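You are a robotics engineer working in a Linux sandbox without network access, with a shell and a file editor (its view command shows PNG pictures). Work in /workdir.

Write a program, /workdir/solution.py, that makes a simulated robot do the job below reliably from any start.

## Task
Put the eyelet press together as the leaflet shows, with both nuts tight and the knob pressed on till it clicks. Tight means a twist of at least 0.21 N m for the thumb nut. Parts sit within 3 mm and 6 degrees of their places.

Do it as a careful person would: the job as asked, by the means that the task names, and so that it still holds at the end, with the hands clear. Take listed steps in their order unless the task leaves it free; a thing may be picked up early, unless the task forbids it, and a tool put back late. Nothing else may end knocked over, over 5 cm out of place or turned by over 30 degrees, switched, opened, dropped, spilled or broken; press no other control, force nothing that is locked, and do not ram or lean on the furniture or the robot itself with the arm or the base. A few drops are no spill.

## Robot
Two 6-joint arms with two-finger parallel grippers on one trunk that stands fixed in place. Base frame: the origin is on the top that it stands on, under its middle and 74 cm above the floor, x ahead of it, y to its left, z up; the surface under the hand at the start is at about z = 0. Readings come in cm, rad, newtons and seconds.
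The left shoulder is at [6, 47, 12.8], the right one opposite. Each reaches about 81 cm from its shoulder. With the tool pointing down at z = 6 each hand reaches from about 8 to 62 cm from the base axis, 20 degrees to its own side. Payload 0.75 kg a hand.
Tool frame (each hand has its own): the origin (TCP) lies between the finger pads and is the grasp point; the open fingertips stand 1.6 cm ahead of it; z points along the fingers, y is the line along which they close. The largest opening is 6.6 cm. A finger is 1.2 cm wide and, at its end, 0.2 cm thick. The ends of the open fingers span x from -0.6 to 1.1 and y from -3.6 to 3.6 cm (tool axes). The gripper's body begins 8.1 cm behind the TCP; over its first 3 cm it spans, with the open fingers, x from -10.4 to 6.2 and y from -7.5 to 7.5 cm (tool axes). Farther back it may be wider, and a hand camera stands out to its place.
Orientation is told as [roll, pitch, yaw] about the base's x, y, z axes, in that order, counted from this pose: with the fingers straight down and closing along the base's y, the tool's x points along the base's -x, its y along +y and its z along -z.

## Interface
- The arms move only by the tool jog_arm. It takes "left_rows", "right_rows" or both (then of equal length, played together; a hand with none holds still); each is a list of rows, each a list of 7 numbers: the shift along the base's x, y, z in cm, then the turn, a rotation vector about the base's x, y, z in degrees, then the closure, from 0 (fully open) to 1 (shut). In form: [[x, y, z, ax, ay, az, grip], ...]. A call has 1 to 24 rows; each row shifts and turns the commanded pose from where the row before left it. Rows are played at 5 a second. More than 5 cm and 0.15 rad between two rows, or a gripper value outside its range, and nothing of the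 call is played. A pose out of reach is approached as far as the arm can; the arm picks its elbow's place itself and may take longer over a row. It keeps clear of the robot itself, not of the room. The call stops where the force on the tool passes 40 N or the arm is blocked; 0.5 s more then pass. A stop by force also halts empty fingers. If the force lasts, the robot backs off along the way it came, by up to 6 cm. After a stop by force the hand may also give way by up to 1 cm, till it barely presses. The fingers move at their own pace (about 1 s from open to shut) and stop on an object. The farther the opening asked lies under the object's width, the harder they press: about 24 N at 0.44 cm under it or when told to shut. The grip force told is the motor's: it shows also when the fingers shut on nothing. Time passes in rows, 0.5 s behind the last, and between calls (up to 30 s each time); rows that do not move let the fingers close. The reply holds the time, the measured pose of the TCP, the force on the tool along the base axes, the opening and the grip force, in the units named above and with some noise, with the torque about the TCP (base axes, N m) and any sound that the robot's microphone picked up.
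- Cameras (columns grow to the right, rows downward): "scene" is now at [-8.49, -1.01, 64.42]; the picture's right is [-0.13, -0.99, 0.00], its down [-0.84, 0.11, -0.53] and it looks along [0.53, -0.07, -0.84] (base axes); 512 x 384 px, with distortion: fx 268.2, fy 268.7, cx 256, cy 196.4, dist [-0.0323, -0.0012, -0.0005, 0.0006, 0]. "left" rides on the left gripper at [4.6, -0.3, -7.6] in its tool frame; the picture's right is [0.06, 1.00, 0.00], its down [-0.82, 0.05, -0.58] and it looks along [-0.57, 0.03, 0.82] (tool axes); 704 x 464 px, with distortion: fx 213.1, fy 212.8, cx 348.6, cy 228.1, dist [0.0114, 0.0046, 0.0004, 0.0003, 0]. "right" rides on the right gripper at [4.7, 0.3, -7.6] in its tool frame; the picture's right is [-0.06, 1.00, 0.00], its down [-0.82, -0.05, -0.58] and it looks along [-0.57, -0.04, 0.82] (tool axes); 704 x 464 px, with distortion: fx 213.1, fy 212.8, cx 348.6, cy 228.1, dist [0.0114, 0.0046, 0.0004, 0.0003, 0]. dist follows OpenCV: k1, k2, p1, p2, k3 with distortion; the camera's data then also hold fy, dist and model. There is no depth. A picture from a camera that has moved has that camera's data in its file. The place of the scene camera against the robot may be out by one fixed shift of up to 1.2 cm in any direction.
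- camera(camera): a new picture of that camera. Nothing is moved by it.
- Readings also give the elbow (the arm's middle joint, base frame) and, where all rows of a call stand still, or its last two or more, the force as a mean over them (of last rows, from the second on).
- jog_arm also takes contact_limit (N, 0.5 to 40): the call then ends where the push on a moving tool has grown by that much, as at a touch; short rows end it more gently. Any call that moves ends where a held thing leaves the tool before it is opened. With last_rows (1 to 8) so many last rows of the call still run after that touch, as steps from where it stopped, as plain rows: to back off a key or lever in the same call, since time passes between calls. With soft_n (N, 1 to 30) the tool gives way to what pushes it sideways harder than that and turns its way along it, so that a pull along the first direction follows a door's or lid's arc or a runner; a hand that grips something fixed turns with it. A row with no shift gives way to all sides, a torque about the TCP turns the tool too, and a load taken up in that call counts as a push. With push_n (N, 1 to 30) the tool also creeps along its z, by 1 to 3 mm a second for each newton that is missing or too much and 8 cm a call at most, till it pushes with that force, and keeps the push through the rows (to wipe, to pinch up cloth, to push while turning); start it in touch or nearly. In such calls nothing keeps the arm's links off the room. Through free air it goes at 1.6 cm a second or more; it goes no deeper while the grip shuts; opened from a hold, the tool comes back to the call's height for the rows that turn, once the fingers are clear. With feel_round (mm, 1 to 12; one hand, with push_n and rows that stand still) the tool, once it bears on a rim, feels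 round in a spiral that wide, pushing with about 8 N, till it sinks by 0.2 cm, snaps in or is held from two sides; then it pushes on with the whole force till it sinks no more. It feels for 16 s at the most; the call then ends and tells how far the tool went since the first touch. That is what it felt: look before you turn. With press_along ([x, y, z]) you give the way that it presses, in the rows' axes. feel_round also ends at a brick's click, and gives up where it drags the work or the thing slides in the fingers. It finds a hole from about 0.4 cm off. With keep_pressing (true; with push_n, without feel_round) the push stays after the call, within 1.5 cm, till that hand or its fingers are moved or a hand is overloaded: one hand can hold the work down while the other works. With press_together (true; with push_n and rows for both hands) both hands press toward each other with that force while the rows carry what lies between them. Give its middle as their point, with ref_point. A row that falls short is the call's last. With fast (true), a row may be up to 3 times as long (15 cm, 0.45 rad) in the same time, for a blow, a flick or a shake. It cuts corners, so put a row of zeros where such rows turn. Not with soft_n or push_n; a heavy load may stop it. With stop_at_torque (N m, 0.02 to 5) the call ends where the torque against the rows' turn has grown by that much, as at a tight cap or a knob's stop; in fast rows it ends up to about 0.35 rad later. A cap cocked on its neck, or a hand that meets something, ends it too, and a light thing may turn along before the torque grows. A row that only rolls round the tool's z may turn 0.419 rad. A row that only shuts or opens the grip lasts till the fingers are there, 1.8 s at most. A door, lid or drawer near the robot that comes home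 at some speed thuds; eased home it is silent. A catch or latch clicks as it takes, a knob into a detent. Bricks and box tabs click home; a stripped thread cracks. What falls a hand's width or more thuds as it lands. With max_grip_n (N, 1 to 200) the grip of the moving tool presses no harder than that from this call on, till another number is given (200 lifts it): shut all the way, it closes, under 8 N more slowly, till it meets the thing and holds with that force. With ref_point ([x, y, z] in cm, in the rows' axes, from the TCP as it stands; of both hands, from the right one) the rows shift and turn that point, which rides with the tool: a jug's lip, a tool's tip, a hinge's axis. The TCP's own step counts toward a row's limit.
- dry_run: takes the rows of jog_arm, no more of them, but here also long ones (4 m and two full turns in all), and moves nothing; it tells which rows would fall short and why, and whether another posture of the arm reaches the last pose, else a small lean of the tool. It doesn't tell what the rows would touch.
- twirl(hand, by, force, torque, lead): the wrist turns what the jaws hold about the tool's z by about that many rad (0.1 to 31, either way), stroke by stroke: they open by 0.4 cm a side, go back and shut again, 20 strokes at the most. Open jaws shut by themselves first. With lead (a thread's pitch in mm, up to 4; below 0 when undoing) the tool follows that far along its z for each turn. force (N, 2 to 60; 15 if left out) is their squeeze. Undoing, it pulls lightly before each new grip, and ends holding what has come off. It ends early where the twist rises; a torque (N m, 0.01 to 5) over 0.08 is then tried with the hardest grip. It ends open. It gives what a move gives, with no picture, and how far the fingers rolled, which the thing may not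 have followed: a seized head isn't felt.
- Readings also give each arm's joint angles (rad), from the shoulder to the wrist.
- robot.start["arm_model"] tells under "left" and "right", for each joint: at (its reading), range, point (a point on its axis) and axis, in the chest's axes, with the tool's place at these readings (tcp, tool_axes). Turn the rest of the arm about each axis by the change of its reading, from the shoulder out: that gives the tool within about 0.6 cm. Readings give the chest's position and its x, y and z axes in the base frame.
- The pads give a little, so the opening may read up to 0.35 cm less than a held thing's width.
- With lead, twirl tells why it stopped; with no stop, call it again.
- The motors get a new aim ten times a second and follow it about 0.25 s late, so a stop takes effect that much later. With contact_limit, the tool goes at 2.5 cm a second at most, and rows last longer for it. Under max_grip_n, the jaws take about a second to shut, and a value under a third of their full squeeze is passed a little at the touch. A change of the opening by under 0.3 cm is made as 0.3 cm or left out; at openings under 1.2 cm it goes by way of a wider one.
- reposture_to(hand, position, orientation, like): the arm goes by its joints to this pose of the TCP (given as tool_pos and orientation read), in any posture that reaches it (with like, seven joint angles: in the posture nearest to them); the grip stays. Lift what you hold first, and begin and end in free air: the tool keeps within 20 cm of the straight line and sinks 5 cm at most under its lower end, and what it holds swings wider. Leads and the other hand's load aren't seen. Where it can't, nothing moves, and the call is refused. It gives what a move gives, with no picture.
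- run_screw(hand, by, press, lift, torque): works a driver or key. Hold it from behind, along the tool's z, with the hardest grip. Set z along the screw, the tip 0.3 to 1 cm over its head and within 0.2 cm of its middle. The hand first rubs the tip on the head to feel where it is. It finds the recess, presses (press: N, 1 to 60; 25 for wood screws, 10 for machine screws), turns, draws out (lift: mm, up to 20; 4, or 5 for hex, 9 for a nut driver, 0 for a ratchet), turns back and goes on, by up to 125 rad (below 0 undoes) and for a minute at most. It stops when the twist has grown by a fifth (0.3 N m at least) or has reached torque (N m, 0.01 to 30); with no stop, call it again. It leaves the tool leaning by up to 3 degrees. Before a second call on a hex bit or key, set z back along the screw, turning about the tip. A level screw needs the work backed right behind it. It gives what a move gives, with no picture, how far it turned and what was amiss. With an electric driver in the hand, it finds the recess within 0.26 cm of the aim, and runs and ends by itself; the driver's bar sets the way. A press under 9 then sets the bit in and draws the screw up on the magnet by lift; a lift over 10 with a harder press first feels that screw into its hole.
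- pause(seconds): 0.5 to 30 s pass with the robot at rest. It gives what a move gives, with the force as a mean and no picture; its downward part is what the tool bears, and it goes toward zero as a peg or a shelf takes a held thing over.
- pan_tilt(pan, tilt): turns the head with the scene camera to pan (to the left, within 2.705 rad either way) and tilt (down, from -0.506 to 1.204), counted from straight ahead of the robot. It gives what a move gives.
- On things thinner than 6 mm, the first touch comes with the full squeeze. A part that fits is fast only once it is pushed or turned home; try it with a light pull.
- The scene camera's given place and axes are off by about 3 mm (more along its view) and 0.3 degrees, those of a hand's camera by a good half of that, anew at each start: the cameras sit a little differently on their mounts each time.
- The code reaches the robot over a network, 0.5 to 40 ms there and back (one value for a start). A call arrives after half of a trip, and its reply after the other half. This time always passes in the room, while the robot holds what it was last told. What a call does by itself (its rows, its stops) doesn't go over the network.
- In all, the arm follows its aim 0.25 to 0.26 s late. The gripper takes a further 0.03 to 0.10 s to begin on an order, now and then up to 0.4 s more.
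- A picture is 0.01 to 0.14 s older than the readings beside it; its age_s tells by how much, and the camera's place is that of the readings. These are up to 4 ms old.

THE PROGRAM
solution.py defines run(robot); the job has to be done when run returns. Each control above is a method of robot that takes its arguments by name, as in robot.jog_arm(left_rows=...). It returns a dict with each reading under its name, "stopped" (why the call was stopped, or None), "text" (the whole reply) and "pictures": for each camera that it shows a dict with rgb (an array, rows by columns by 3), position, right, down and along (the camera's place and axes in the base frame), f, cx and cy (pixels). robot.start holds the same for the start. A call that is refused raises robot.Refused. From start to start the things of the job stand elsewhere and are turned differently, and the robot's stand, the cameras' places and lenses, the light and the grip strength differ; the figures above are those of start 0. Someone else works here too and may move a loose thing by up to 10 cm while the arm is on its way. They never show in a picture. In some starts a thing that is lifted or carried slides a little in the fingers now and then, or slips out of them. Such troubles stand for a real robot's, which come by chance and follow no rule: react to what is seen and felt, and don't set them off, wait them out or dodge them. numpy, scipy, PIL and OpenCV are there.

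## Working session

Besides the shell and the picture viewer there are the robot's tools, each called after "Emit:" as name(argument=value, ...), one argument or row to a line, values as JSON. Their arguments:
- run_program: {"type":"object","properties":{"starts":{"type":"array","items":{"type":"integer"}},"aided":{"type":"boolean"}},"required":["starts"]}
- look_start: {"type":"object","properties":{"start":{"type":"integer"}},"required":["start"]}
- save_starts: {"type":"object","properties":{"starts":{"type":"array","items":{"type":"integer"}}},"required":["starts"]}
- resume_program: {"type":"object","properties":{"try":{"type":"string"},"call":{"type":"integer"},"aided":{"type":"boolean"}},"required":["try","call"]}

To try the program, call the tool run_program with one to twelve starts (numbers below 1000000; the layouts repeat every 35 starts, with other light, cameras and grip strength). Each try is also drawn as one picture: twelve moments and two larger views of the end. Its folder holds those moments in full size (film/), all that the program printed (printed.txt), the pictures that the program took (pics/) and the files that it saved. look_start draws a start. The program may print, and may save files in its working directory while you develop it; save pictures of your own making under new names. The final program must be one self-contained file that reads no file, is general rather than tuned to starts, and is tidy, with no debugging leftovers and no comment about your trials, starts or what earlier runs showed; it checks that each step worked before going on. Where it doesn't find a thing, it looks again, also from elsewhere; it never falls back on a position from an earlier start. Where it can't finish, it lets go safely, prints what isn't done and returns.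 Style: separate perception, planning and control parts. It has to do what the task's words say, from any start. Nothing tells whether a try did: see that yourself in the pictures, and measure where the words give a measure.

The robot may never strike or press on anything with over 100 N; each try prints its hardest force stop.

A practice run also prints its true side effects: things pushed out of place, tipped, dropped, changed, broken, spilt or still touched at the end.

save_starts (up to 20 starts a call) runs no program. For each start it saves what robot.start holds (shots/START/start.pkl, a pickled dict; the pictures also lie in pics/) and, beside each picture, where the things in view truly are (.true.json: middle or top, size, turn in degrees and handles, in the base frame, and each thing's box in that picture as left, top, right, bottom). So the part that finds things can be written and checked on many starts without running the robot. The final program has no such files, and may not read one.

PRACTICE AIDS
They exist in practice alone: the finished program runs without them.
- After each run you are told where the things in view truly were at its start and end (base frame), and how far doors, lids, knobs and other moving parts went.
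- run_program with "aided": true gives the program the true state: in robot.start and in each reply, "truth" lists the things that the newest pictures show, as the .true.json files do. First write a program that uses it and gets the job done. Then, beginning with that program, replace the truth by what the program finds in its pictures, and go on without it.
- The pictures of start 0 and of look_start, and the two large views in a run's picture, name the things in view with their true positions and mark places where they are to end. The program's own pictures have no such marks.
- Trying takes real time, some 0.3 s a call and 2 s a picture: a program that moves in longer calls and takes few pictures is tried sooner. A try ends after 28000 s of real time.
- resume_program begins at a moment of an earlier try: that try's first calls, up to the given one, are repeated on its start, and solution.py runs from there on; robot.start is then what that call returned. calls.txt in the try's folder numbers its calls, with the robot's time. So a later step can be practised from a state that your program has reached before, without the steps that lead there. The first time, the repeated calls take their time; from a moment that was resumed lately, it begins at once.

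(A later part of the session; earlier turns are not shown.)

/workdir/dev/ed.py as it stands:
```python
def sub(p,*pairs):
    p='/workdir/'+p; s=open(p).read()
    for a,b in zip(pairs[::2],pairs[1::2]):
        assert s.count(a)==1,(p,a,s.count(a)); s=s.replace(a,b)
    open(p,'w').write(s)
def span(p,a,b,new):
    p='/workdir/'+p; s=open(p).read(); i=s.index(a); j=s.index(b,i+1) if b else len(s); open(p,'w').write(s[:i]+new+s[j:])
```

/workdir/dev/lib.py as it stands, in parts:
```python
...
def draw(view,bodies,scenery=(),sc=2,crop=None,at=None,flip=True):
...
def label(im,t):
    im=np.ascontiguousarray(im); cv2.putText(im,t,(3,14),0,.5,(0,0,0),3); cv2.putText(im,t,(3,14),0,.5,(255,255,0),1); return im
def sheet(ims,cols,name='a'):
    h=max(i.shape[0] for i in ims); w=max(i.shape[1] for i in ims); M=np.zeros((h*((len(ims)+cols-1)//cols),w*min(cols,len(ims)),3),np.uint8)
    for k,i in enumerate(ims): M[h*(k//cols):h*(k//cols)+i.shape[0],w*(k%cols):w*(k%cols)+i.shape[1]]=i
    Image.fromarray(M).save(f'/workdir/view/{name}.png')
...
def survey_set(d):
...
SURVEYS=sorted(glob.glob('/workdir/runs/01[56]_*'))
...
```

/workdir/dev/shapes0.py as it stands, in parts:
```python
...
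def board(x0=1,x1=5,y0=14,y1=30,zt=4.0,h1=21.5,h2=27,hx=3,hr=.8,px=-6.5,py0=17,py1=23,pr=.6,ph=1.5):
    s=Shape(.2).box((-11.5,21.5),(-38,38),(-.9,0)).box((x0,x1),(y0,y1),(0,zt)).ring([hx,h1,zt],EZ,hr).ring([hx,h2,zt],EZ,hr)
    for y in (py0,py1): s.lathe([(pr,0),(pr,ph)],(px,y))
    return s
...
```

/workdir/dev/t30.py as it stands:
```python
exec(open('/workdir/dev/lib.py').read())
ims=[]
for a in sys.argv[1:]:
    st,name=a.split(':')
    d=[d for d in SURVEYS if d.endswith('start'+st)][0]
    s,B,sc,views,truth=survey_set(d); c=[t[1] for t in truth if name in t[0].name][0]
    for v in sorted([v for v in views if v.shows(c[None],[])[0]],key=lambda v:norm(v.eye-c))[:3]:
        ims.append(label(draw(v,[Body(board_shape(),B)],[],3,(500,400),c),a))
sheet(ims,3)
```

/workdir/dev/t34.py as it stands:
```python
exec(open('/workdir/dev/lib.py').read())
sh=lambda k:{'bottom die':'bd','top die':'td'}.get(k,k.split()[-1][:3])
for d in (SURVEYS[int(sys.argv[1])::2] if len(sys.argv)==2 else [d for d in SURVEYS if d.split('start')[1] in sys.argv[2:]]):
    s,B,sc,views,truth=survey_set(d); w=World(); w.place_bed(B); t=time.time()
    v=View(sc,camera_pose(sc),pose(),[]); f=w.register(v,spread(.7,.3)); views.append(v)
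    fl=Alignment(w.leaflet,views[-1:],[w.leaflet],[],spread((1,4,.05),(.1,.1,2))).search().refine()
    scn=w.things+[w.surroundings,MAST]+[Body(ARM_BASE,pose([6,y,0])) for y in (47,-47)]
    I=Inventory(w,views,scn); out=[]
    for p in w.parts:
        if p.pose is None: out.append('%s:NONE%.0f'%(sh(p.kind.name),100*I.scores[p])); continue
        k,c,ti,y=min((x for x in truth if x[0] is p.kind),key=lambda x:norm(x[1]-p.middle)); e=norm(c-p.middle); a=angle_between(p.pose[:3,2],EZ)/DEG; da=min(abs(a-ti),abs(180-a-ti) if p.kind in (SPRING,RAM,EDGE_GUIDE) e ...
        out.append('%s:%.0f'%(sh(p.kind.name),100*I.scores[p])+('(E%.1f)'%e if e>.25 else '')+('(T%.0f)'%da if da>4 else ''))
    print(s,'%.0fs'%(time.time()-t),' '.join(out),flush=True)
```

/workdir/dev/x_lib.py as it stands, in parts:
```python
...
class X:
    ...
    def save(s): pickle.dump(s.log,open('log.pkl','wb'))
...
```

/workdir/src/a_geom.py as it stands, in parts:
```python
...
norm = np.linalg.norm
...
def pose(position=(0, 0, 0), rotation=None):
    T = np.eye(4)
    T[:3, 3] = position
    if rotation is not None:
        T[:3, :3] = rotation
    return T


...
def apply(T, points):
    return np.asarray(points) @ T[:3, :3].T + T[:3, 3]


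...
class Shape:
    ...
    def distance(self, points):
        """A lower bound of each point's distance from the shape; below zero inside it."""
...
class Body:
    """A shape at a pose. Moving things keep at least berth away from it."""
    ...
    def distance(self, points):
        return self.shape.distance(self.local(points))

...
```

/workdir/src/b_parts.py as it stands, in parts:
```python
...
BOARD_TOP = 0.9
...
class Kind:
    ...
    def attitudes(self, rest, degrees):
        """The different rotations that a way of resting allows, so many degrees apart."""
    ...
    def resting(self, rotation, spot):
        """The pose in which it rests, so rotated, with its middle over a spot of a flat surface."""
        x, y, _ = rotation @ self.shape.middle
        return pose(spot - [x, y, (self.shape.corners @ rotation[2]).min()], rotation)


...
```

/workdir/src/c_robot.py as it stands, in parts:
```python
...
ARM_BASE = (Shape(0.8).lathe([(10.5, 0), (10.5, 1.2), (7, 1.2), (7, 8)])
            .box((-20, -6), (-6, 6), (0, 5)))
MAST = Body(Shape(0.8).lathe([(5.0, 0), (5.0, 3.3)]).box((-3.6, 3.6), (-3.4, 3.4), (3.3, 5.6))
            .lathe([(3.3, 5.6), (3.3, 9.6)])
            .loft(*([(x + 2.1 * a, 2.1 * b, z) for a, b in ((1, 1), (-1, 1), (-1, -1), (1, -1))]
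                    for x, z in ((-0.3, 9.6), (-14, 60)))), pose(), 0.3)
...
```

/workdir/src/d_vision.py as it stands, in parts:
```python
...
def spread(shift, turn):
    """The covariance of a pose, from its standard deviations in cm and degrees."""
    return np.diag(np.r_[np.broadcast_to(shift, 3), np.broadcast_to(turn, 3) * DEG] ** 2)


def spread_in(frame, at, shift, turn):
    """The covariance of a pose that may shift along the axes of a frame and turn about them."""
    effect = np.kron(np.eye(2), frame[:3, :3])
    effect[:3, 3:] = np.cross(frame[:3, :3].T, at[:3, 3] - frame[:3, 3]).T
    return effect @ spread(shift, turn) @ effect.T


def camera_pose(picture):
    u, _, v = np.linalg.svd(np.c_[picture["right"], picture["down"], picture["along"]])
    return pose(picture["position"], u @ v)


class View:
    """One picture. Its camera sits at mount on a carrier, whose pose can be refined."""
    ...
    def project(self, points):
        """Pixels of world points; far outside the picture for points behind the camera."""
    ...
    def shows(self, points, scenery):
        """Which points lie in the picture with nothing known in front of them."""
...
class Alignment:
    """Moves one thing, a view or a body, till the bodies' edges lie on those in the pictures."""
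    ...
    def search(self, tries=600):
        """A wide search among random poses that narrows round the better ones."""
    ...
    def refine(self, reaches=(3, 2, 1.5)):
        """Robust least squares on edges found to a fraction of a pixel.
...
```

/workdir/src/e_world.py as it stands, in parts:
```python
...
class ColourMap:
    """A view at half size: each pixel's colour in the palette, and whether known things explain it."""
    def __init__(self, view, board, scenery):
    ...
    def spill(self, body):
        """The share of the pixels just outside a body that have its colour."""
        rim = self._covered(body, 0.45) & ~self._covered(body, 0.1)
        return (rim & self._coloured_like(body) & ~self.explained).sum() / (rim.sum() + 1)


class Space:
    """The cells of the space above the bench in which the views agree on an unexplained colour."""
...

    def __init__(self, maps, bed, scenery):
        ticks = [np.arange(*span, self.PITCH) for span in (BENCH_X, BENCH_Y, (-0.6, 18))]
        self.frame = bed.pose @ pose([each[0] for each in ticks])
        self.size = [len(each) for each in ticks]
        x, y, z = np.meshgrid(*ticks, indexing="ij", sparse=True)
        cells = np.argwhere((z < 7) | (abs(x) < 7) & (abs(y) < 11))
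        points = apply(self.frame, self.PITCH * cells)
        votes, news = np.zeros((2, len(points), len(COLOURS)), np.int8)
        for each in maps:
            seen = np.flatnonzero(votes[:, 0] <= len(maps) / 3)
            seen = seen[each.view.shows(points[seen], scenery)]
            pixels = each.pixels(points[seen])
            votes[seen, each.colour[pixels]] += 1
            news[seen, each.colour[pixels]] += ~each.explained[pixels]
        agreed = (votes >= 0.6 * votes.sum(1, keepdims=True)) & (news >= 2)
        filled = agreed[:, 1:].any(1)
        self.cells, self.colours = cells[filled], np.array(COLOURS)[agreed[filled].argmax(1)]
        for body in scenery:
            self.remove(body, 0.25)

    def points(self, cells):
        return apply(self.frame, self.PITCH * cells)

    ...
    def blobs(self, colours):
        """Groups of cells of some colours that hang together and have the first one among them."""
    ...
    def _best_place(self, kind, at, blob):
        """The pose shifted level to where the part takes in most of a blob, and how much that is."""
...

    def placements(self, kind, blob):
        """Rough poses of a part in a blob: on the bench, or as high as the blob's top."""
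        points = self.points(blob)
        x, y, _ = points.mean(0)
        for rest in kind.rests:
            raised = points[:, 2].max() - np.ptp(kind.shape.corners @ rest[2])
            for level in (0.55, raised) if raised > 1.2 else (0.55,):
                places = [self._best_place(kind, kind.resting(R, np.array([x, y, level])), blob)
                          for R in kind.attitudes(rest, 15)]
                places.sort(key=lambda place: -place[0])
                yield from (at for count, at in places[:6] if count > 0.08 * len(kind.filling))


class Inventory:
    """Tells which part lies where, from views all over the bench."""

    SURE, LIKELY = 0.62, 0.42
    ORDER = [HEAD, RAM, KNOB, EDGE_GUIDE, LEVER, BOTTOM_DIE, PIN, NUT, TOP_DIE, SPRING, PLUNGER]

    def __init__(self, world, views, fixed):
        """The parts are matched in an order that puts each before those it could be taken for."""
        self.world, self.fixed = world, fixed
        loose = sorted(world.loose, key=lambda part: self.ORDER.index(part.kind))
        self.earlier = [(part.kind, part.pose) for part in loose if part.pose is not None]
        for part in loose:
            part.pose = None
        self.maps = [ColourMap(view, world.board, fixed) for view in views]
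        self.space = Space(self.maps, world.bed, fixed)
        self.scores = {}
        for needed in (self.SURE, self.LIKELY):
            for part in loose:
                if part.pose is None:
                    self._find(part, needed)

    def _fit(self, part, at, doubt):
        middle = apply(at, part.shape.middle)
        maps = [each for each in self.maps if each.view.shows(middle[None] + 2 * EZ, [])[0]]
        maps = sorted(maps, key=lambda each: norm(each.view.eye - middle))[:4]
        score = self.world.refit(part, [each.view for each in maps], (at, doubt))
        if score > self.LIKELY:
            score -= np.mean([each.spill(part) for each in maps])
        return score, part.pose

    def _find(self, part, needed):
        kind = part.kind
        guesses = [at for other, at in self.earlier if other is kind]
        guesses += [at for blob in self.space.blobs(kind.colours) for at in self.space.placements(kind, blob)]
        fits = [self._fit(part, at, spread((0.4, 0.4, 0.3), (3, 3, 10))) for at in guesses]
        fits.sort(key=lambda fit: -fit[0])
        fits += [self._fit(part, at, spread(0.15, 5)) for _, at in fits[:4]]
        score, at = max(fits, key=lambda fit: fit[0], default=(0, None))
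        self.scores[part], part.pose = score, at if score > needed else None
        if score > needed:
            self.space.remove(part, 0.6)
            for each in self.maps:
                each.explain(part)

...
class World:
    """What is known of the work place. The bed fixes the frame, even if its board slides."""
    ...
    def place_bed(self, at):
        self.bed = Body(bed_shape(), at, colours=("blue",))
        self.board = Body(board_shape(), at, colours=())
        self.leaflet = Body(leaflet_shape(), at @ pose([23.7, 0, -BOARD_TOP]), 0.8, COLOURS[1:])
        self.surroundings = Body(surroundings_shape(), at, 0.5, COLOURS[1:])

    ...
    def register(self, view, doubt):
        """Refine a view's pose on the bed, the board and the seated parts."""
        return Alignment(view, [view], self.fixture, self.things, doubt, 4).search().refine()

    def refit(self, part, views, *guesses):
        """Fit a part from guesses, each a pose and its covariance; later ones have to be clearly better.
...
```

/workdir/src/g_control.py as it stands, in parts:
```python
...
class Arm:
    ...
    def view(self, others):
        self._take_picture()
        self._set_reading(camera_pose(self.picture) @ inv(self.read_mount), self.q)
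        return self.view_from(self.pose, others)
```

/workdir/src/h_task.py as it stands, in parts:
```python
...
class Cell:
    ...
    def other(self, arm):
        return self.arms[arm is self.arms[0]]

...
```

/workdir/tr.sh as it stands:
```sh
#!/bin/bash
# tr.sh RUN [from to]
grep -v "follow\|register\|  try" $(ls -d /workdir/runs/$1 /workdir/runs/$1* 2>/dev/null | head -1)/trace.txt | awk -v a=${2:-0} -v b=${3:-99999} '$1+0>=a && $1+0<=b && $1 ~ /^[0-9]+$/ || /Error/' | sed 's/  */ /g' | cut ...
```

```bash
cd /workdir && python3 - <<'E'
exec(open('dev/ed.py').read())
span('src/e_world.py','    def _fit(self, part, at, doubt):','        self.scores[part], part.pose','''    def _fit(self, part, at, shift, turn):
        middle = apply(at, part.shape.middle)
        maps = sorted(self.maps, key=lambda each: norm(each.view.eye - middle))
        maps = list(itertools.islice((each for each in maps if each.view.shows(middle[None], [])[0]), 4))
        doubt = spread_in(pose(middle), at, shift, turn)
        return self.world.refit(part, [each.view for each in maps], (at, doubt)), part.pose, maps

    def _best(self, part, fits, count):
        """The best fits, once it is held against them that they overlap others or leave a rim over."""
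        others = [other for other in self.world.parts if other is not part and other.pose is not None]
        rated = [(0.0, None)] * count
        for agreement, part.pose, maps in sorted(fits, key=lambda fit: -fit[0]):
            if agreement > rated[-1][0]:
                filling = apply(part.pose, part.kind.filling)
                overlap = sum((other.distance(filling) < 0).mean() for other in others)
                score = agreement - overlap - np.mean([each.spill(part) for each in maps])
                rated = sorted([*rated, (score, part.pose)], key=lambda fit: -fit[0])[:count]
        return [fit for fit in rated if fit[0] > 0]

    def _find(self, part, needed):
        kind = part.kind
        guesses = [at for other, at in self.earlier if other is kind]
        guesses += [at for blob in self.space.blobs(kind.colours) for at in self.space.placements(kind, blob)]
        fits = [self._fit(part, at, (0.4, 0.4, 0.3), (3, 3, 10)) for at in guesses]
        best = self._best(part, fits, 4)
        best += self._best(part, [self._fit(part, at, 0.2, 6) for _, at in best], 1)
        score, at = max(best, key=lambda fit: fit[0], default=(0, None))
''')
sub('src/e_world.py','places[:6] if count > 0.08 * len(kind.filling))','places[:4] if count > 0.13 * len(kind.filling))')
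E
export OMP_NUM_THREADS=1 OPENBLAS_NUM_THREADS=1; python3 dev/t34.py 0 & python3 dev/t34.py 1; wait
```

```text
9 61s gui:84 bd:81 spr:79 spr:78 bar:95 td:77 hea:82 nut:90 nut:88 plu:79 lev:81 pin:76 kno:84
1 74s gui:87 bd:84 spr:79 spr:67 bar:93 td:81 hea:83 nut:92 nut:85 plu:77 lev:84 pin:75 kno:87
12 75s gui:74 bd:76 spr:65 spr:65 bar:88 td:79 hea:75 nut:90 nut:85 plu:69 lev:77 pin:75 kno:81
13 110s gui:61(T9) bd:77 spr:57 spr:56(E0.4) bar:82 td:61 hea:60 nut:81 nut:75 plu:60(E0.3) lev:64 pin:73 kno:66(T4)
18 69s gui:75 bd:80 spr:76 spr:74(T4) bar:91 td:81 hea:68 nut:86 nut:84 plu:77 lev:76 pin:69(E0.3) kno:83(E0.3)
2 60s gui:87 bd:84 spr:83 spr:78 bar:94 td:79 hea:78 nut:88 nut:88 plu:75 lev:74 pin:66(E0.3) kno:77(E0.4)
24 65s gui:93 bd:81 spr:80 spr:77(T5) bar:93 td:83 hea:82 nut:92 nut:88 plu:71 lev:85 pin:85 kno:85
26 63s gui:93 bd:81 spr:75 spr:78 bar:92 td:78 hea:78 nut:88 nut:89 plu:77 lev:75 pin:78 kno:83
31 95s gui:85 bd:78 spr:63 spr:61(T4) bar:88 td:74 hea:68 nut:84 nut:65 plu:65 lev:45(E39.8)(T6) pin:68 kno:81
33 73s gui:87 bd:79 spr:75 spr:71 bar:91 td:82 hea:72 nut:85 nut:79 plu:62 lev:81 pin:84 kno:82
34 82s gui:71 bd:78 spr:74 spr:72 bar:94 td:78 hea:73 nut:83 nut:82 plu:71 lev:77 pin:68 kno:80
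4 85s gui:86 bd:84 spr:77 spr:74 bar:95 td:79 hea:81 nut:91 nut:86(T6) plu:66 lev:62 pin:NONE41 kno:85
7 76s gui:90 bd:82 spr:81 spr:81(E0.3) bar:95 td:87 hea:84 nut:86 nut:78 plu:72 lev:84 pin:47(E0.4)(T45) kno:87
```

```bash
cd /workdir && cat > dev/t36.py <<'E'
exec(open('/workdir/dev/lib.py').read())
ims=[]; PAL=np.array([[60,60,60],[255,220,0],[255,120,0],[255,0,0],[0,80,255],[255,255,255]],np.uint8)
for a in sys.argv[1:]:
    st,name=a.split(':'); d=[d for d in SURVEYS if d.endswith('start'+st)][0]
    s,B,sc,views,truth=survey_set(d); w=World(); w.place_bed(B); k,c,*_=[t for t in truth if name in t[0].name][0]
    v=View(sc,camera_pose(sc),pose(),[]); f=w.register(v,spread(.7,.3)); views.append(v)
    fl=Alignment(w.leaflet,views[-1:],[w.leaflet],[],spread((1,4,.05),(.1,.1,2))).search().refine()
    scn=w.things+[w.surroundings,MAST]+[Body(ARM_BASE,pose([6,y,0])) for y in (47,-47)]
    maps=[ColourMap(v,w.board,scn) for v in views]; S=Space(maps,w.bed,scn); P=S.points(S.cells); n=norm((P-c)[:,:2],axis=1)<4
    print(a,c,{str(x):(int((S.colours[n]==x).sum()),(P[n][S.colours[n]==x].mean(0)-c)) for x in set(S.colours[n])})
    for b in S.blobs(k.colours):
        if norm((S.points(b).mean(0)-c)[:2])<4: print('  blob',len(b),[(apply(at,k.shape.middle)-c,at[:3,2]) for at in S.placements(k,b)][-4:])
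    for m in sorted([m for m in maps if m.view.shows(c[None],[])[0]],key=lambda m:norm(m.view.eye-c))[:4]:
        px=m.view.project(c); f=lambda im:cv2.resize(cv2.getRectSubPix(im,(90,70),tuple(map(float,px))),None,fx=2,fy=2,interpolation=0)
        ims+=[f(m.view.rgb),f(cv2.resize(PAL[m.colour]//(1+m.explained[...,None]).astype(np.uint8),None,fx=2,fy=2,interpolation=0))]
sheet(ims,8)
E
python3 dev/t36.py 31:lever 4:pin 7:pin 4:lever
```

```text
31:lever [33.8  -9.03  5.5 ] {'grey': (31, array([-0.28, -0.21, -2.07]))}
  blob 31 []
4:pin [ 28.05 -28.56   3.1 ] {'brass': (56, array([-2.2 ,  0.02, -1.03])), 'grey': (21, array([1.07, 0.07, 0.82]))}
  blob 77 [(array([-1.81,  1.54, -0.4 ]), array([-0.23, -0.86, -0.45])), (array([-2.31,  1.54, -0.4 ]), array([-0.  , -0.89, -0.45])), (array([-1.31,  1.54, -0.4 ]), array([-0.45, -0.77, -0.45])), (array([-2.81,  1.03, -0.4 ]), array([ 0.23, -0.86, -0.45]))]
7:pin [ 32.88 -28.62   3.1 ] {'brass': (49, array([-2.16,  0.37, -0.97])), 'blue': (2, array([ 3.9 , -0.27,  2.2 ])), 'grey': (18, array([0.93, 0.11, 0.89]))}
  blob 67 [(array([-2.32,  1.8 , -0.4 ]), array([-0.  , -0.89, -0.45])), (array([-2.32,  1.8 , -0.4 ]), array([ 0.23, -0.86, -0.45])), (array([-1.82,  1.8 , -0.4 ]), array([-0.23, -0.86, -0.45])), (array([-3.32,  1.81, -0.4 ]), array([ 0.45, -0.77, -0.45]))]
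4:lever [ 43.83 -13.83   5.5 ] {'grey': (299, array([ 0.2 , -0.08, -1.9 ]))}
  blob 436 [(array([ 0.51, -3.85, -0.35]), array([-0.49,  0.84, -0.22])), (array([ 2.02, -8.85, -0.35]), array([ 0.25, -0.94, -0.22])), (array([ 0.  ,  1.15, -0.35]), array([ 0.  ,  0.97, -0.22])), (array([ 1.01, -3.85, -0.35]), array([-0.25,  0.94, -0.22]))]
```

View /workdir/view/a.png

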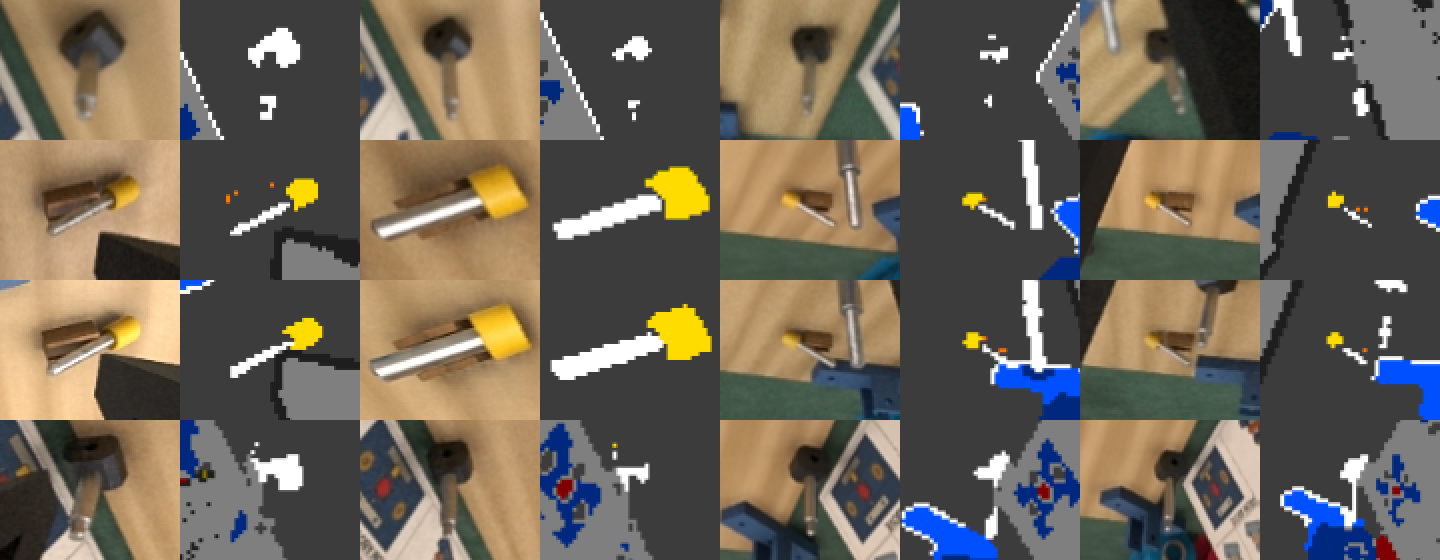

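```bash
cd /workdir && python3 - <<'E'
exec(open('dev/ed.py').read())
span('src/e_world.py','    def placements(self, kind, blob):','class Inventory','''    def placements(self, kind, blob, effort):
        """Rough poses of a part in a blob: on the bench, or as high as the blob's top."""
        points = self.points(blob)
        x, y, _ = points.mean(0)
        floor = BOARD_TOP * (self.board.distance(np.array([[x, y, BOARD_TOP / 2]]))[0] < 0)
        for rest in kind.rests:
            raised = points[:, 2].max() - np.ptp(kind.shape.corners @ rest[2])
            for level in (floor, raised) if raised > floor + 0.5 else (floor,):
                places = [self._best_place(kind, kind.resting(R, np.array([x, y, level])), blob)
                          for R in kind.attitudes(rest, 15)]
                for count, at in sorted(places, key=lambda place: -place[0])[:4 * effort]:
                    if count * effort > 0.14 * len(kind.filling):
                        yield at


''')
sub('src/e_world.py','def __init__(self, maps, bed, scenery):','def __init__(self, maps, board, scenery):',
'self.frame = bed.pose @ pose([each[0] for each in ticks])','self.board, self.frame = board, board.pose @ pose([each[0] for each in ticks])',
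'Space(self.maps, world.bed, fixed)','Space(self.maps, world.board, fixed)',
'for needed in (self.SURE, self.LIKELY):','for effort, needed in ((1, self.SURE), (3, self.LIKELY)):',
'self._find(part, needed)','self._find(part, effort, needed)','def _find(self, part, needed):','def _find(self, part, effort, needed):',
'''        guesses += [at for blob in self.space.blobs(kind.colours) for at in self.space.placements(kind, blob)]
''','''        for blob in self.space.blobs(kind.colours):
            guesses += self.space.placements(kind, blob, effort)
''')
E
export OMP_NUM_THREADS=1 OPENBLAS_NUM_THREADS=1; python3 dev/t34.py 0 31 4 2 & python3 dev/t34.py 1 7 13 18; wait; python3 dev/t30.py 13:guide 2:knob 2:bottom
```

```text
2 67s gui:87 bd:84 spr:83 spr:78 bar:95 td:79 hea:72 nut:89 nut:88 plu:73 lev:74 pin:66(E0.3) kno:76(E0.3)
13 189s gui:65(T5) bd:77 spr:57 spr:55 bar:82 td:63(E37.4)(T81) hea:60 nut:80 nut:74 plu:59 lev:63 pin:73 kno:65(T4)
31 163s gui:85 bd:78 spr:63 spr:60(E30.8)(T89) bar:87 td:74 hea:68 nut:85 nut:63 plu:65 lev:77 pin:66 kno:82
18 68s gui:75 bd:80 spr:76 spr:73 bar:91 td:81 hea:69 nut:85 nut:82 plu:77 lev:75 pin:68(T7) kno:83(E0.3)
4 84s gui:85 bd:84 spr:77 spr:75 bar:95 td:80 hea:81 nut:91 nut:85 plu:65 lev:77 pin:83 kno:84
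7 75s gui:90 bd:82 spr:82 spr:81 bar:95 td:86 hea:84 nut:86 nut:77 plu:69 lev:83 pin:74 kno:86
```

View /workdir/view/a.png

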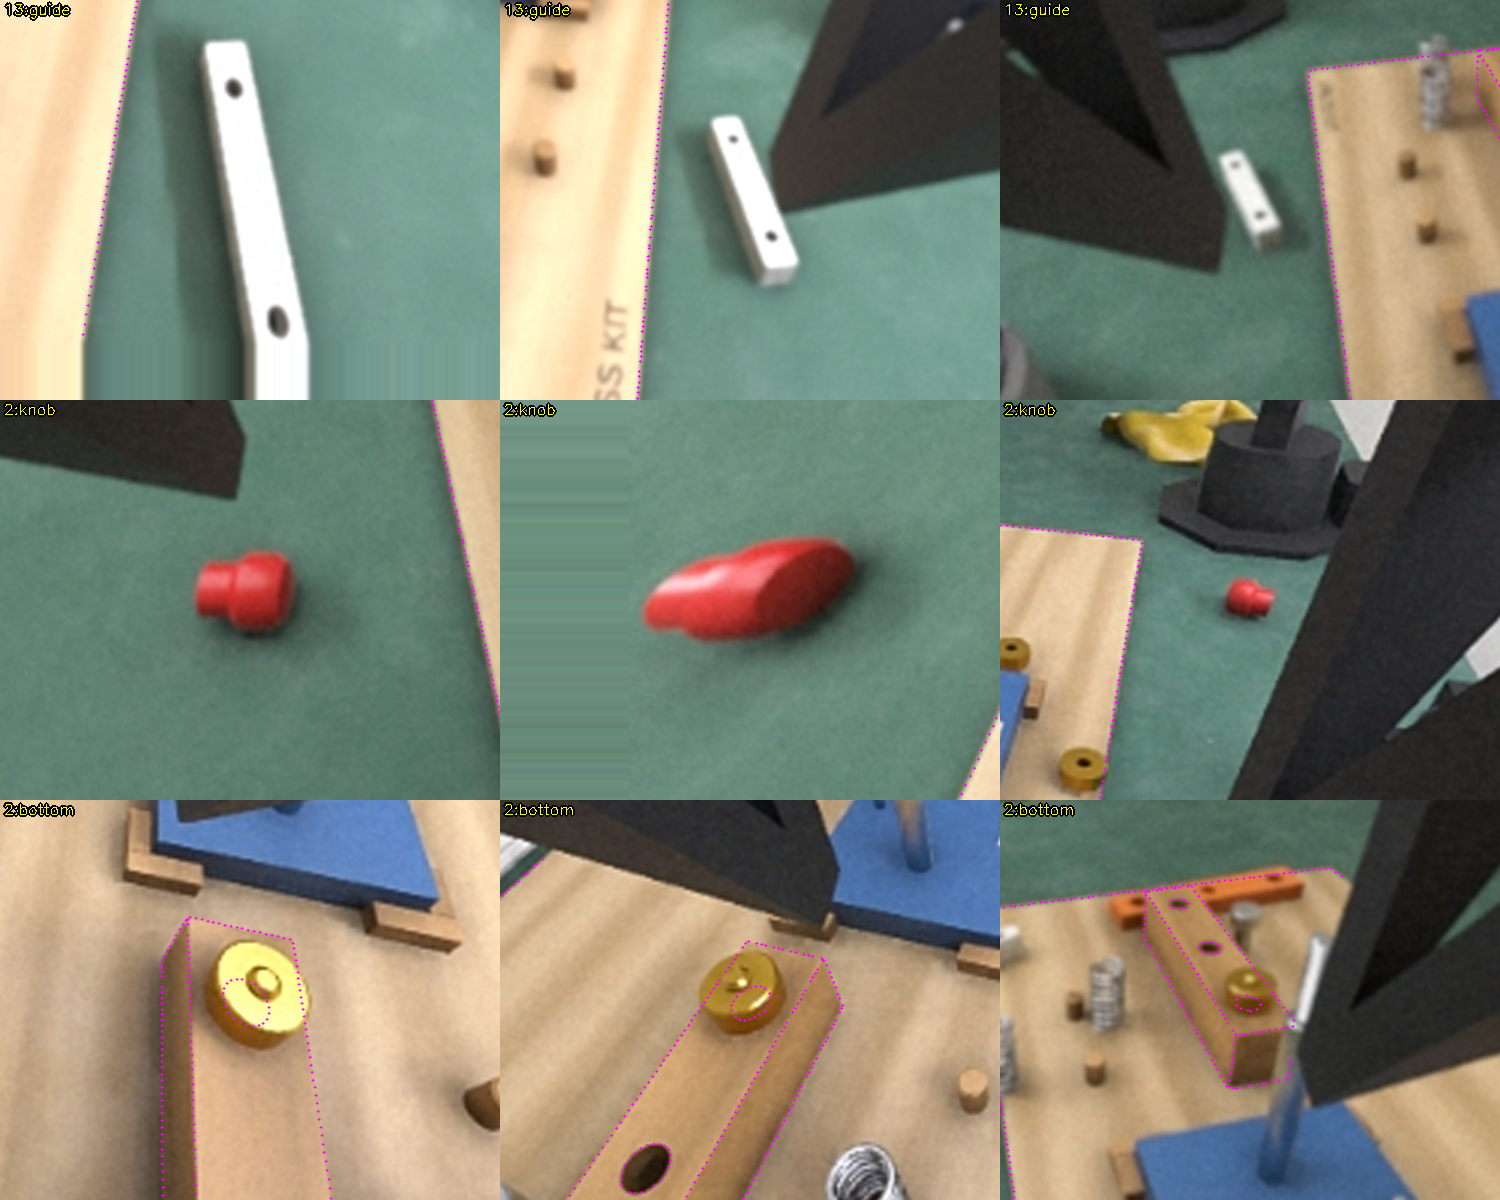

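```bash
cd /workdir && python3 - <<'E'
exec(open('dev/ed.py').read())
sub('dev/t34.py',"""        out.append('%s:%.0f'%(sh""","""        if e>.6 or da>12: ims+=[label(draw(v,[p],w.things,3,(300,240)),'%d %s %s'%(s,sh(p.kind.name),p.middle.round())) for v in sorted([v for v in views if v.shows(p.middle[None],[])[0]],key=lambda v:norm(v.eye-p.middle))[:4]]; sheet(ims,4,'b'+sys.argv[1])
        out.append('%s:%.0f'%(sh""","sh=lambda","ims=[];sh=lambda")
E
export OMP_NUM_THREADS=1 OPENBLAS_NUM_THREADS=1; python3 dev/t34.py 0 31 & python3 dev/t34.py 1 13; wait; python3 -c "
from PIL import Image;import numpy as np
Image.fromarray(np.vstack([np.array(Image.open('view/b%d.png'%i)) for i in (0,1)])).save('view/a.png')"
```

```text
31 174s gui:85 bd:78 spr:63 spr:60(E30.8)(T89) bar:87 td:74 hea:68 nut:85 nut:63 plu:65 lev:77 pin:66 kno:82
13 195s gui:65(T5) bd:77 spr:57 spr:55 bar:82 td:63(E37.4)(T81) hea:60 nut:80 nut:74 plu:59 lev:63 pin:73 kno:65(T4)Traceback (most recent call last):
  File "<string>", line 3, in <module>
    Image.fromarray(np.vstack([np.array(Image.open('view/b%d.png'%i)) for i in (0,1)])).save('view/a.png')
                    ~~~~~~~~~^^^^^^^^^^^^^^^^^^^^^^^^^^^^^^^^^^^^^^^^^^^^^^^^^^^^^^^^^
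    return _nx.concatenate(arrs, 0, dtype=dtype, casting=casting)
           ~~~~~~~~~~~~~~~^^^^^^^^^^^^^^^^^^^^^^^^^^^^^^^^^^^^^^^
ValueError: all the input array dimensions except for the concatenation axis must match exactly, but along dimension 1, the array at index 0 has size 300 and the array at index 1 has size 1200
```

View /workdir/view/a.png

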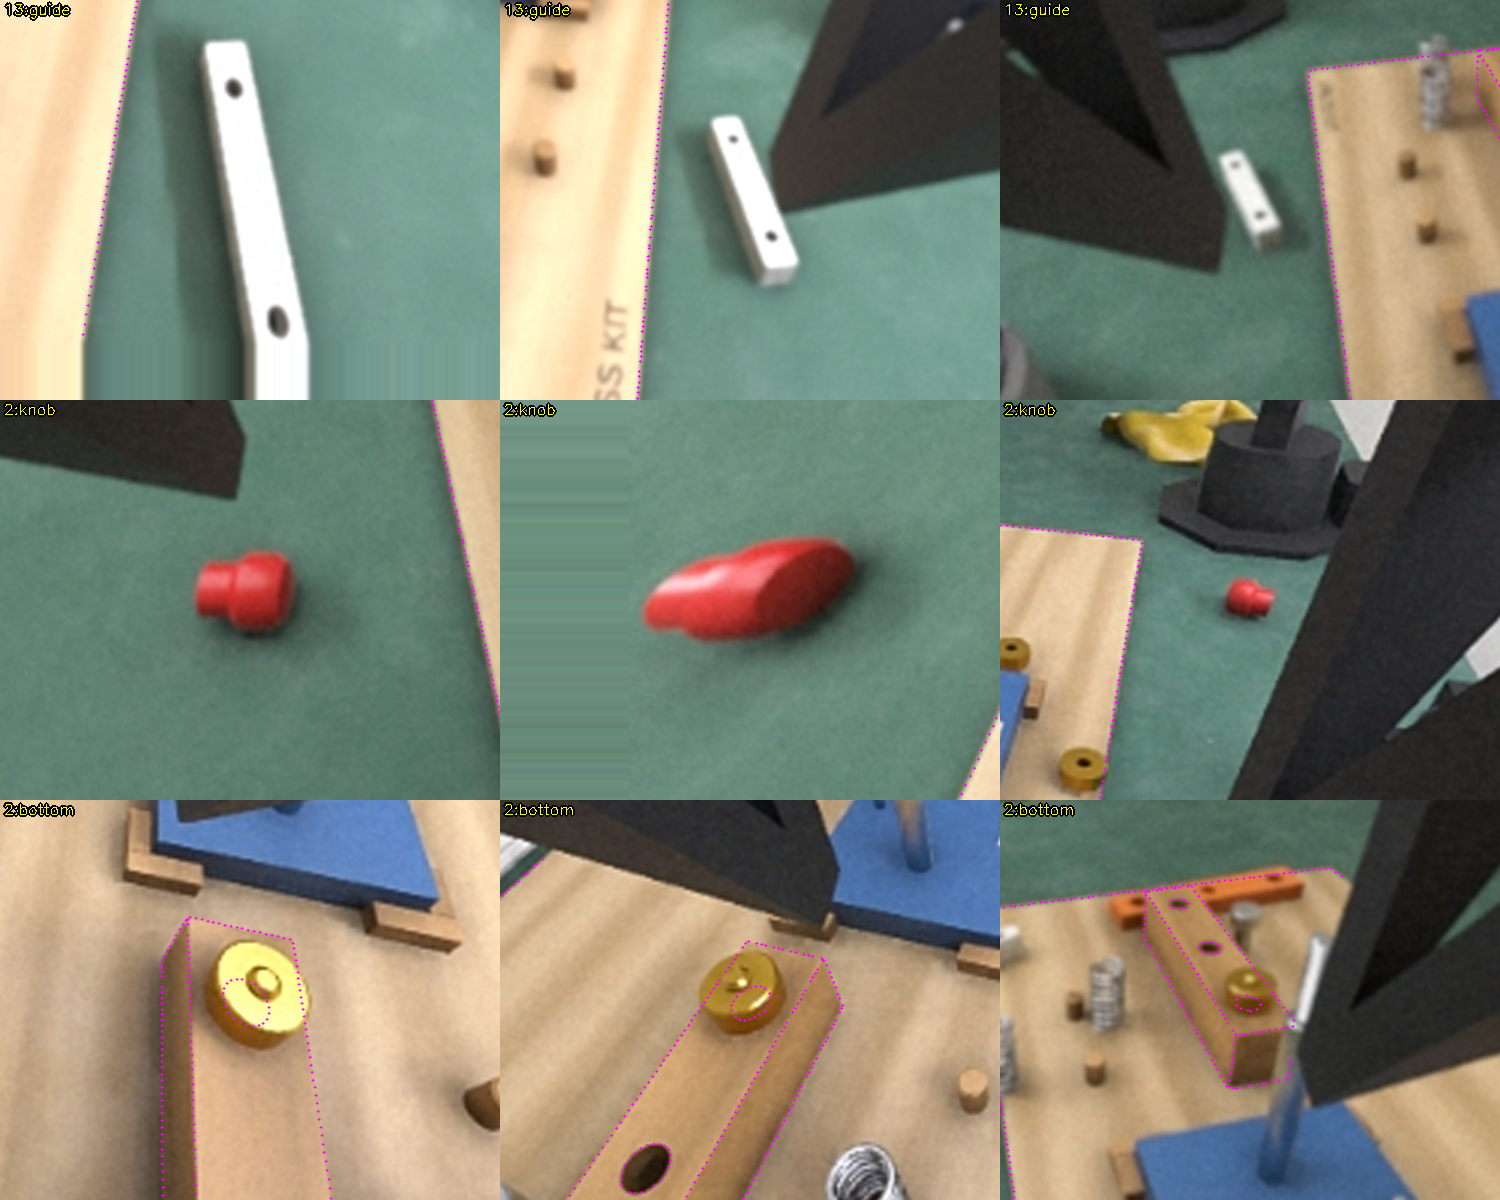

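View /workdir/view/b0.png

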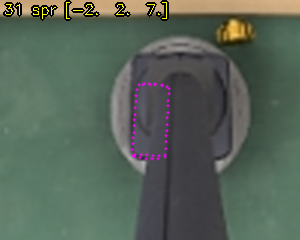

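View /workdir/view/b1.png

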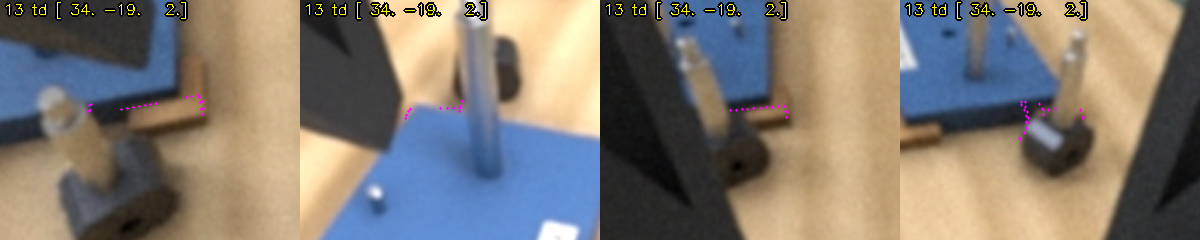

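```bash
cd /workdir && python3 - <<'E'
import glob,re,collections
R=collections.defaultdict(list); H=collections.defaultdict(list); S=collections.defaultdict(list)
for f in sorted(glob.glob('runs/031*/trace.txt')):
    fresh=False; last=None
    for l in open(f):
        if ' plan ' in l: fresh=True
        if 'STEP' in l and last: S[last[0]].append(last[1]); H[last[0]].pop(); last=None
        m=re.search(r'refit (.*?) \[.*?\] (\S+) at',l)
        if m:
            (R if fresh else H)[m[1]].append(int(float(m[2])*100)); last=None if fresh else (m[1],int(float(m[2])*100)); fresh=False
import numpy as np
for k in R: print(k,'pick',sorted(R[k]),'| hold',np.percentile(H[k],[0,5,50]).round(),'| seat',sorted(S[k]))
E
W=170 ./tr.sh 031_start14 531 640 | head -70
```

```text
edge guide pick [23, 23, 25, 56, 57, 61, 81, 89, 91, 91, 91, 91, 91, 91, 93, 93, 93] | hold [83. 83. 88.] | seat [79, 80, 84, 86, 86, 87, 87, 88, 88, 89, 90]
bottom die pick [55, 56, 64, 65, 65, 66, 68, 69, 73, 74, 76, 77] | hold [71. 71. 77.] | seat [71, 73, 73, 74, 74, 76, 77, 79, 79, 79, 82]
return spring pick [41, 45, 45, 47, 48, 48, 49, 49, 50, 50, 51, 53, 54, 55, 55, 56, 56, 57, 57, 57, 59, 61, 67] | hold [37. 39. 52.] | seat [51, 52, 52, 54, 54, 55, 56, 56, 56, 56, 57, 57, 57, 61, 61, 62, 62, 62, 63, 63, 64, 69]
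ram bar pick [49, 59, 88, 89, 90, 91, 91, 91, 92, 92, 93, 93] | hold [60. 75. 88.] | seat [83, 87, 88, 88, 89, 90, 90, 91, 91, 92, 92]
top die pick [68, 68, 68, 69, 71, 72, 72, 72, 75, 75, 78] | hold [66. 66. 72.] | seat [70, 75, 75, 75, 76, 77, 78, 80, 81, 81, 81]
press head pick [69, 71, 72, 74, 75, 78, 78, 80, 81, 85, 87, 87, 88] | hold [65. 66. 74.] | seat [66, 67, 68, 72, 74, 76, 78, 78, 79, 80, 82]
thumb nut pick [13, 50, 66, 69, 70, 73, 73, 75, 75, 75, 76, 76, 76, 76, 76, 77, 78, 78, 80, 81, 82, 85, 85, 86] | hold [44. 48. 82.] | seat [47, 72, 74, 75, 75, 76, 77, 78, 79, 79, 80, 81, 81, 82, 82, 82, 83, 83, 83, 84, 84, 85]
plunger pick [32, 40, 41, 42, 51, 53, 55, 59, 60, 61, 67, 70, 72] | hold [57. 62. 76.] | seat [67, 70, 71, 71, 72, 73, 73, 74, 81]
cam lever pick [70, 70, 72, 73, 74, 76, 77, 78, 81] | hold [67. 67. 72.] | seat [59, 63, 68, 69, 69, 74, 74, 75, 77]
pivot pin pick [56, 59, 59, 70, 75, 75, 76, 76, 77, 77, 80, 81, 82, 82, 82] | hold [43. 57. 76.] | seat [70, 74, 75, 77, 85]
lever knob pick [37, 37, 38, 70, 74, 79] | hold [65. 65. 69.] | seat []
531 refit cam lever [ 0.0 0.6 0.4 mm 0.1 0.1 -0.1] 0.68 at [ -0.6 -0.2 146.2 mm -0.2 0.1 0.2] [530, 531]
531 STEP 11 pivot pin real 1432
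531 plan R 0.0 | [ 30.8 -23.9 2.6] lean 37 az -2 q5 -65 | [25.5 1.7 17.8] lean 18 az 56 q5 -108 Seat 0.9s
532 opening right 2.70 -> 2.70
534 refit pivot pin [ -3.4 0.6 -0.3 mm -0.4 0.0 0.8] 0.76 at [ 71.5 -260.5 36.5 mm -2.0 -117.0 0.0] [534]
536 aim -11,6,-2 | 0.0 0.2 0.3 F -0.5 0.7 0.9
538 slide -4,5,101 -3,1,-3 | 0.1 -0.1 0.1 F -1.2 -3.1 0.8
539 opening right 0.00 -> 1.46
543 opening left 6.60 -> 6.59
546 refit pivot pin [ -1.8 0.6 -2.3 mm -0.0 0.3 0.1] 0.79 at [-42.6 1.9 158.6 mm 0.6 -90.1 0.0] [545, 546]
549 aim -2,7,1 -2,2,4 | -0.0 0.1 -0.1 F -1.3 -4.3 -1.3
550 slide -9,25,58 | 0.0 0.4 0.3 F -4.4 -4.6 -1.2
552 aim -5,1,1 | 0.1 0.2 -0.1 F -1.3 -4.4 -1.3
553 slide -8,20,56 | 0.1 0.5 0.3 F -3.3 -4.2 -1.9
556 aim -0,8,-2 -2,-1,3 | 0.1 0.3 0.1 F -1.0 -4.5 -1.8
557 slide 10,11,40 | 0.2 0.6 0.3 F -4.2 -7.0 0.1
560 refit pivot pin [ 0.2 0.1 -0.1 mm -0.0 0.1 -0.0] 0.79 at [-27.2 0.6 160.0 mm 0.4 -89.8 0.0] [559, 560]
563 aim -7,1,3 -8,-0,-1 | -0.0 0.2 0.0 F -0.5 -3.9 -2.3
564 slide -6,22,56 | 0.1 0.5 0.5 F -2.9 -5.0 -1.8
566 aim -2,4,3 | -0.0 -0.2 0.0 F -1.6 -4.1 -1.7
567 slide 9,13,40 | 0.1 0.1 0.3 F -4.4 -5.9 -0.1
569 aim 1,4,1 | 0.0 -0.3 0.2 F -1.5 -3.7 -0.9
570 slide 11,14,38 | 0.2 -0.0 0.5 F -3.0 -4.4 -0.7
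573 refit pivot pin [ -0.3 -0.0 -0.1 mm -0.0 0.0 -0.1] 0.79 at [-27.4 -0.1 160.5 mm 0.6 -90.0 -0.0] [572, 573]
575 aim 3,-2,0 | 0.0 -0.2 0.0 F -1.4 -3.7 -1.2
576 slide 12,14,42 | 0.3 0.0 0.4 F -3.0 -4.9 -0.3
578 aim 2,7,-4 | 0.1 0.1 -0.1 F -1.8 -3.6 -1.9
579 slide 8,17,46 | 0.2 0.3 0.4 F -2.8 -5.6 -0.3
581 aim -2,-4,1 | -0.1 0.1 -0.2 F -2.0 -4.7 -1.8
582 slide -7,18,60 | -0.0 0.4 0.3 F -3.1 -5.2 -1.5
585 refit pivot pin [ 0.3 -0.0 -0.0 mm -0.0 0.1 0.0] 0.78 at [-28.9 1.4 157.9 mm 0.6 -89.5 -0.0] [584, 585]
587 aim 2,5,-2 | 0.1 -0.3 0.2 F -1.0 -4.7 -2.0
588 slide 9,20,45 | 0.3 -0.1 0.5 F -3.1 -5.8 -1.3
590 aim -6,2,6 | -0.1 0.1 0.0 F -1.8 -3.4 -0.8
591 slide -14,20,57 | 0.0 0.5 0.5 F -3.8 -6.4 -2.0
593 aim -3,-3,-4 | 0.1 0.2 0.1 F -0.9 -3.9 -1.1
594 slide 9,14,37 | 0.3 0.4 0.4 F -3.7 -6.2 -0.5
595 !! MISHAP the pivot pin would not go in
603 refit pivot pin [ -0.3 -0.4 -1.5 mm 2.0 -2.0 0.1] 0.67 at [ -4.0 -243.8 14.2 mm -59.3 58.6 0.0] [602, 603]
605 aim -3,8,-17 | -0.0 0.0 0.3 F 0.4 0.5 1.6
606 slide -0,6,3 | 0.1 -0.1 0.1 F -0.3 1.5 2.9
607 opening right 2.31 -> 2.32
610 refit pivot pin [ 0.8 -0.9 0.5 mm -0.1 0.1 -0.3] 0.54 at [ -2.1 -243.2 4.0 mm -60.6 61.0 0.0] [609, 610]
617 plan R 0.5 | [ 32.9 -18.1 3.1] lean 5 az -134 q5 1 | [25.4 1.6 18.2] lean 18 az 56 q5 -108 Seat 0.4s
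618 opening right 2.70 -> 2.66
620 refit pivot pin [ 0.7 -1.1 0.1 mm -0.0 -0.1 0.7] 0.59 at [ -1.8 -244.4 4.3 mm -61.9 58.3 0.0] [620]
622 aim -7,5,-8 | 0.1 -0.3 -0.1 F 0.6 0.4 1.2
624 slide 3,3,94 -7,-7,-1 | 0.1 0.1 0.0 F 0.7 0.8 1.4
625 opening right 0.00 -> 1.46
631 refit pivot pin [ -0.7 -0.0 1.0 mm 0.0 -0.6 0.0] 0.76 at [-45.1 -0.7 162.2 mm 0.2 -90.0 0.0] [630, 631]
633 aim -3,-5,10 | 0.0 -0.2 0.2 F -1.8 -4.2 -1.9
634 slide 3,2,-7 | 0.2 -0.1 0.0 F -1.9 -4.5 -2.2
640 slide 2,-2,355 3,2,274 3,5,194 5,4,117 3,6,43 -0,7,42 | -0.2 0.5 0.2 F -6.0 -8.1 0.6
```

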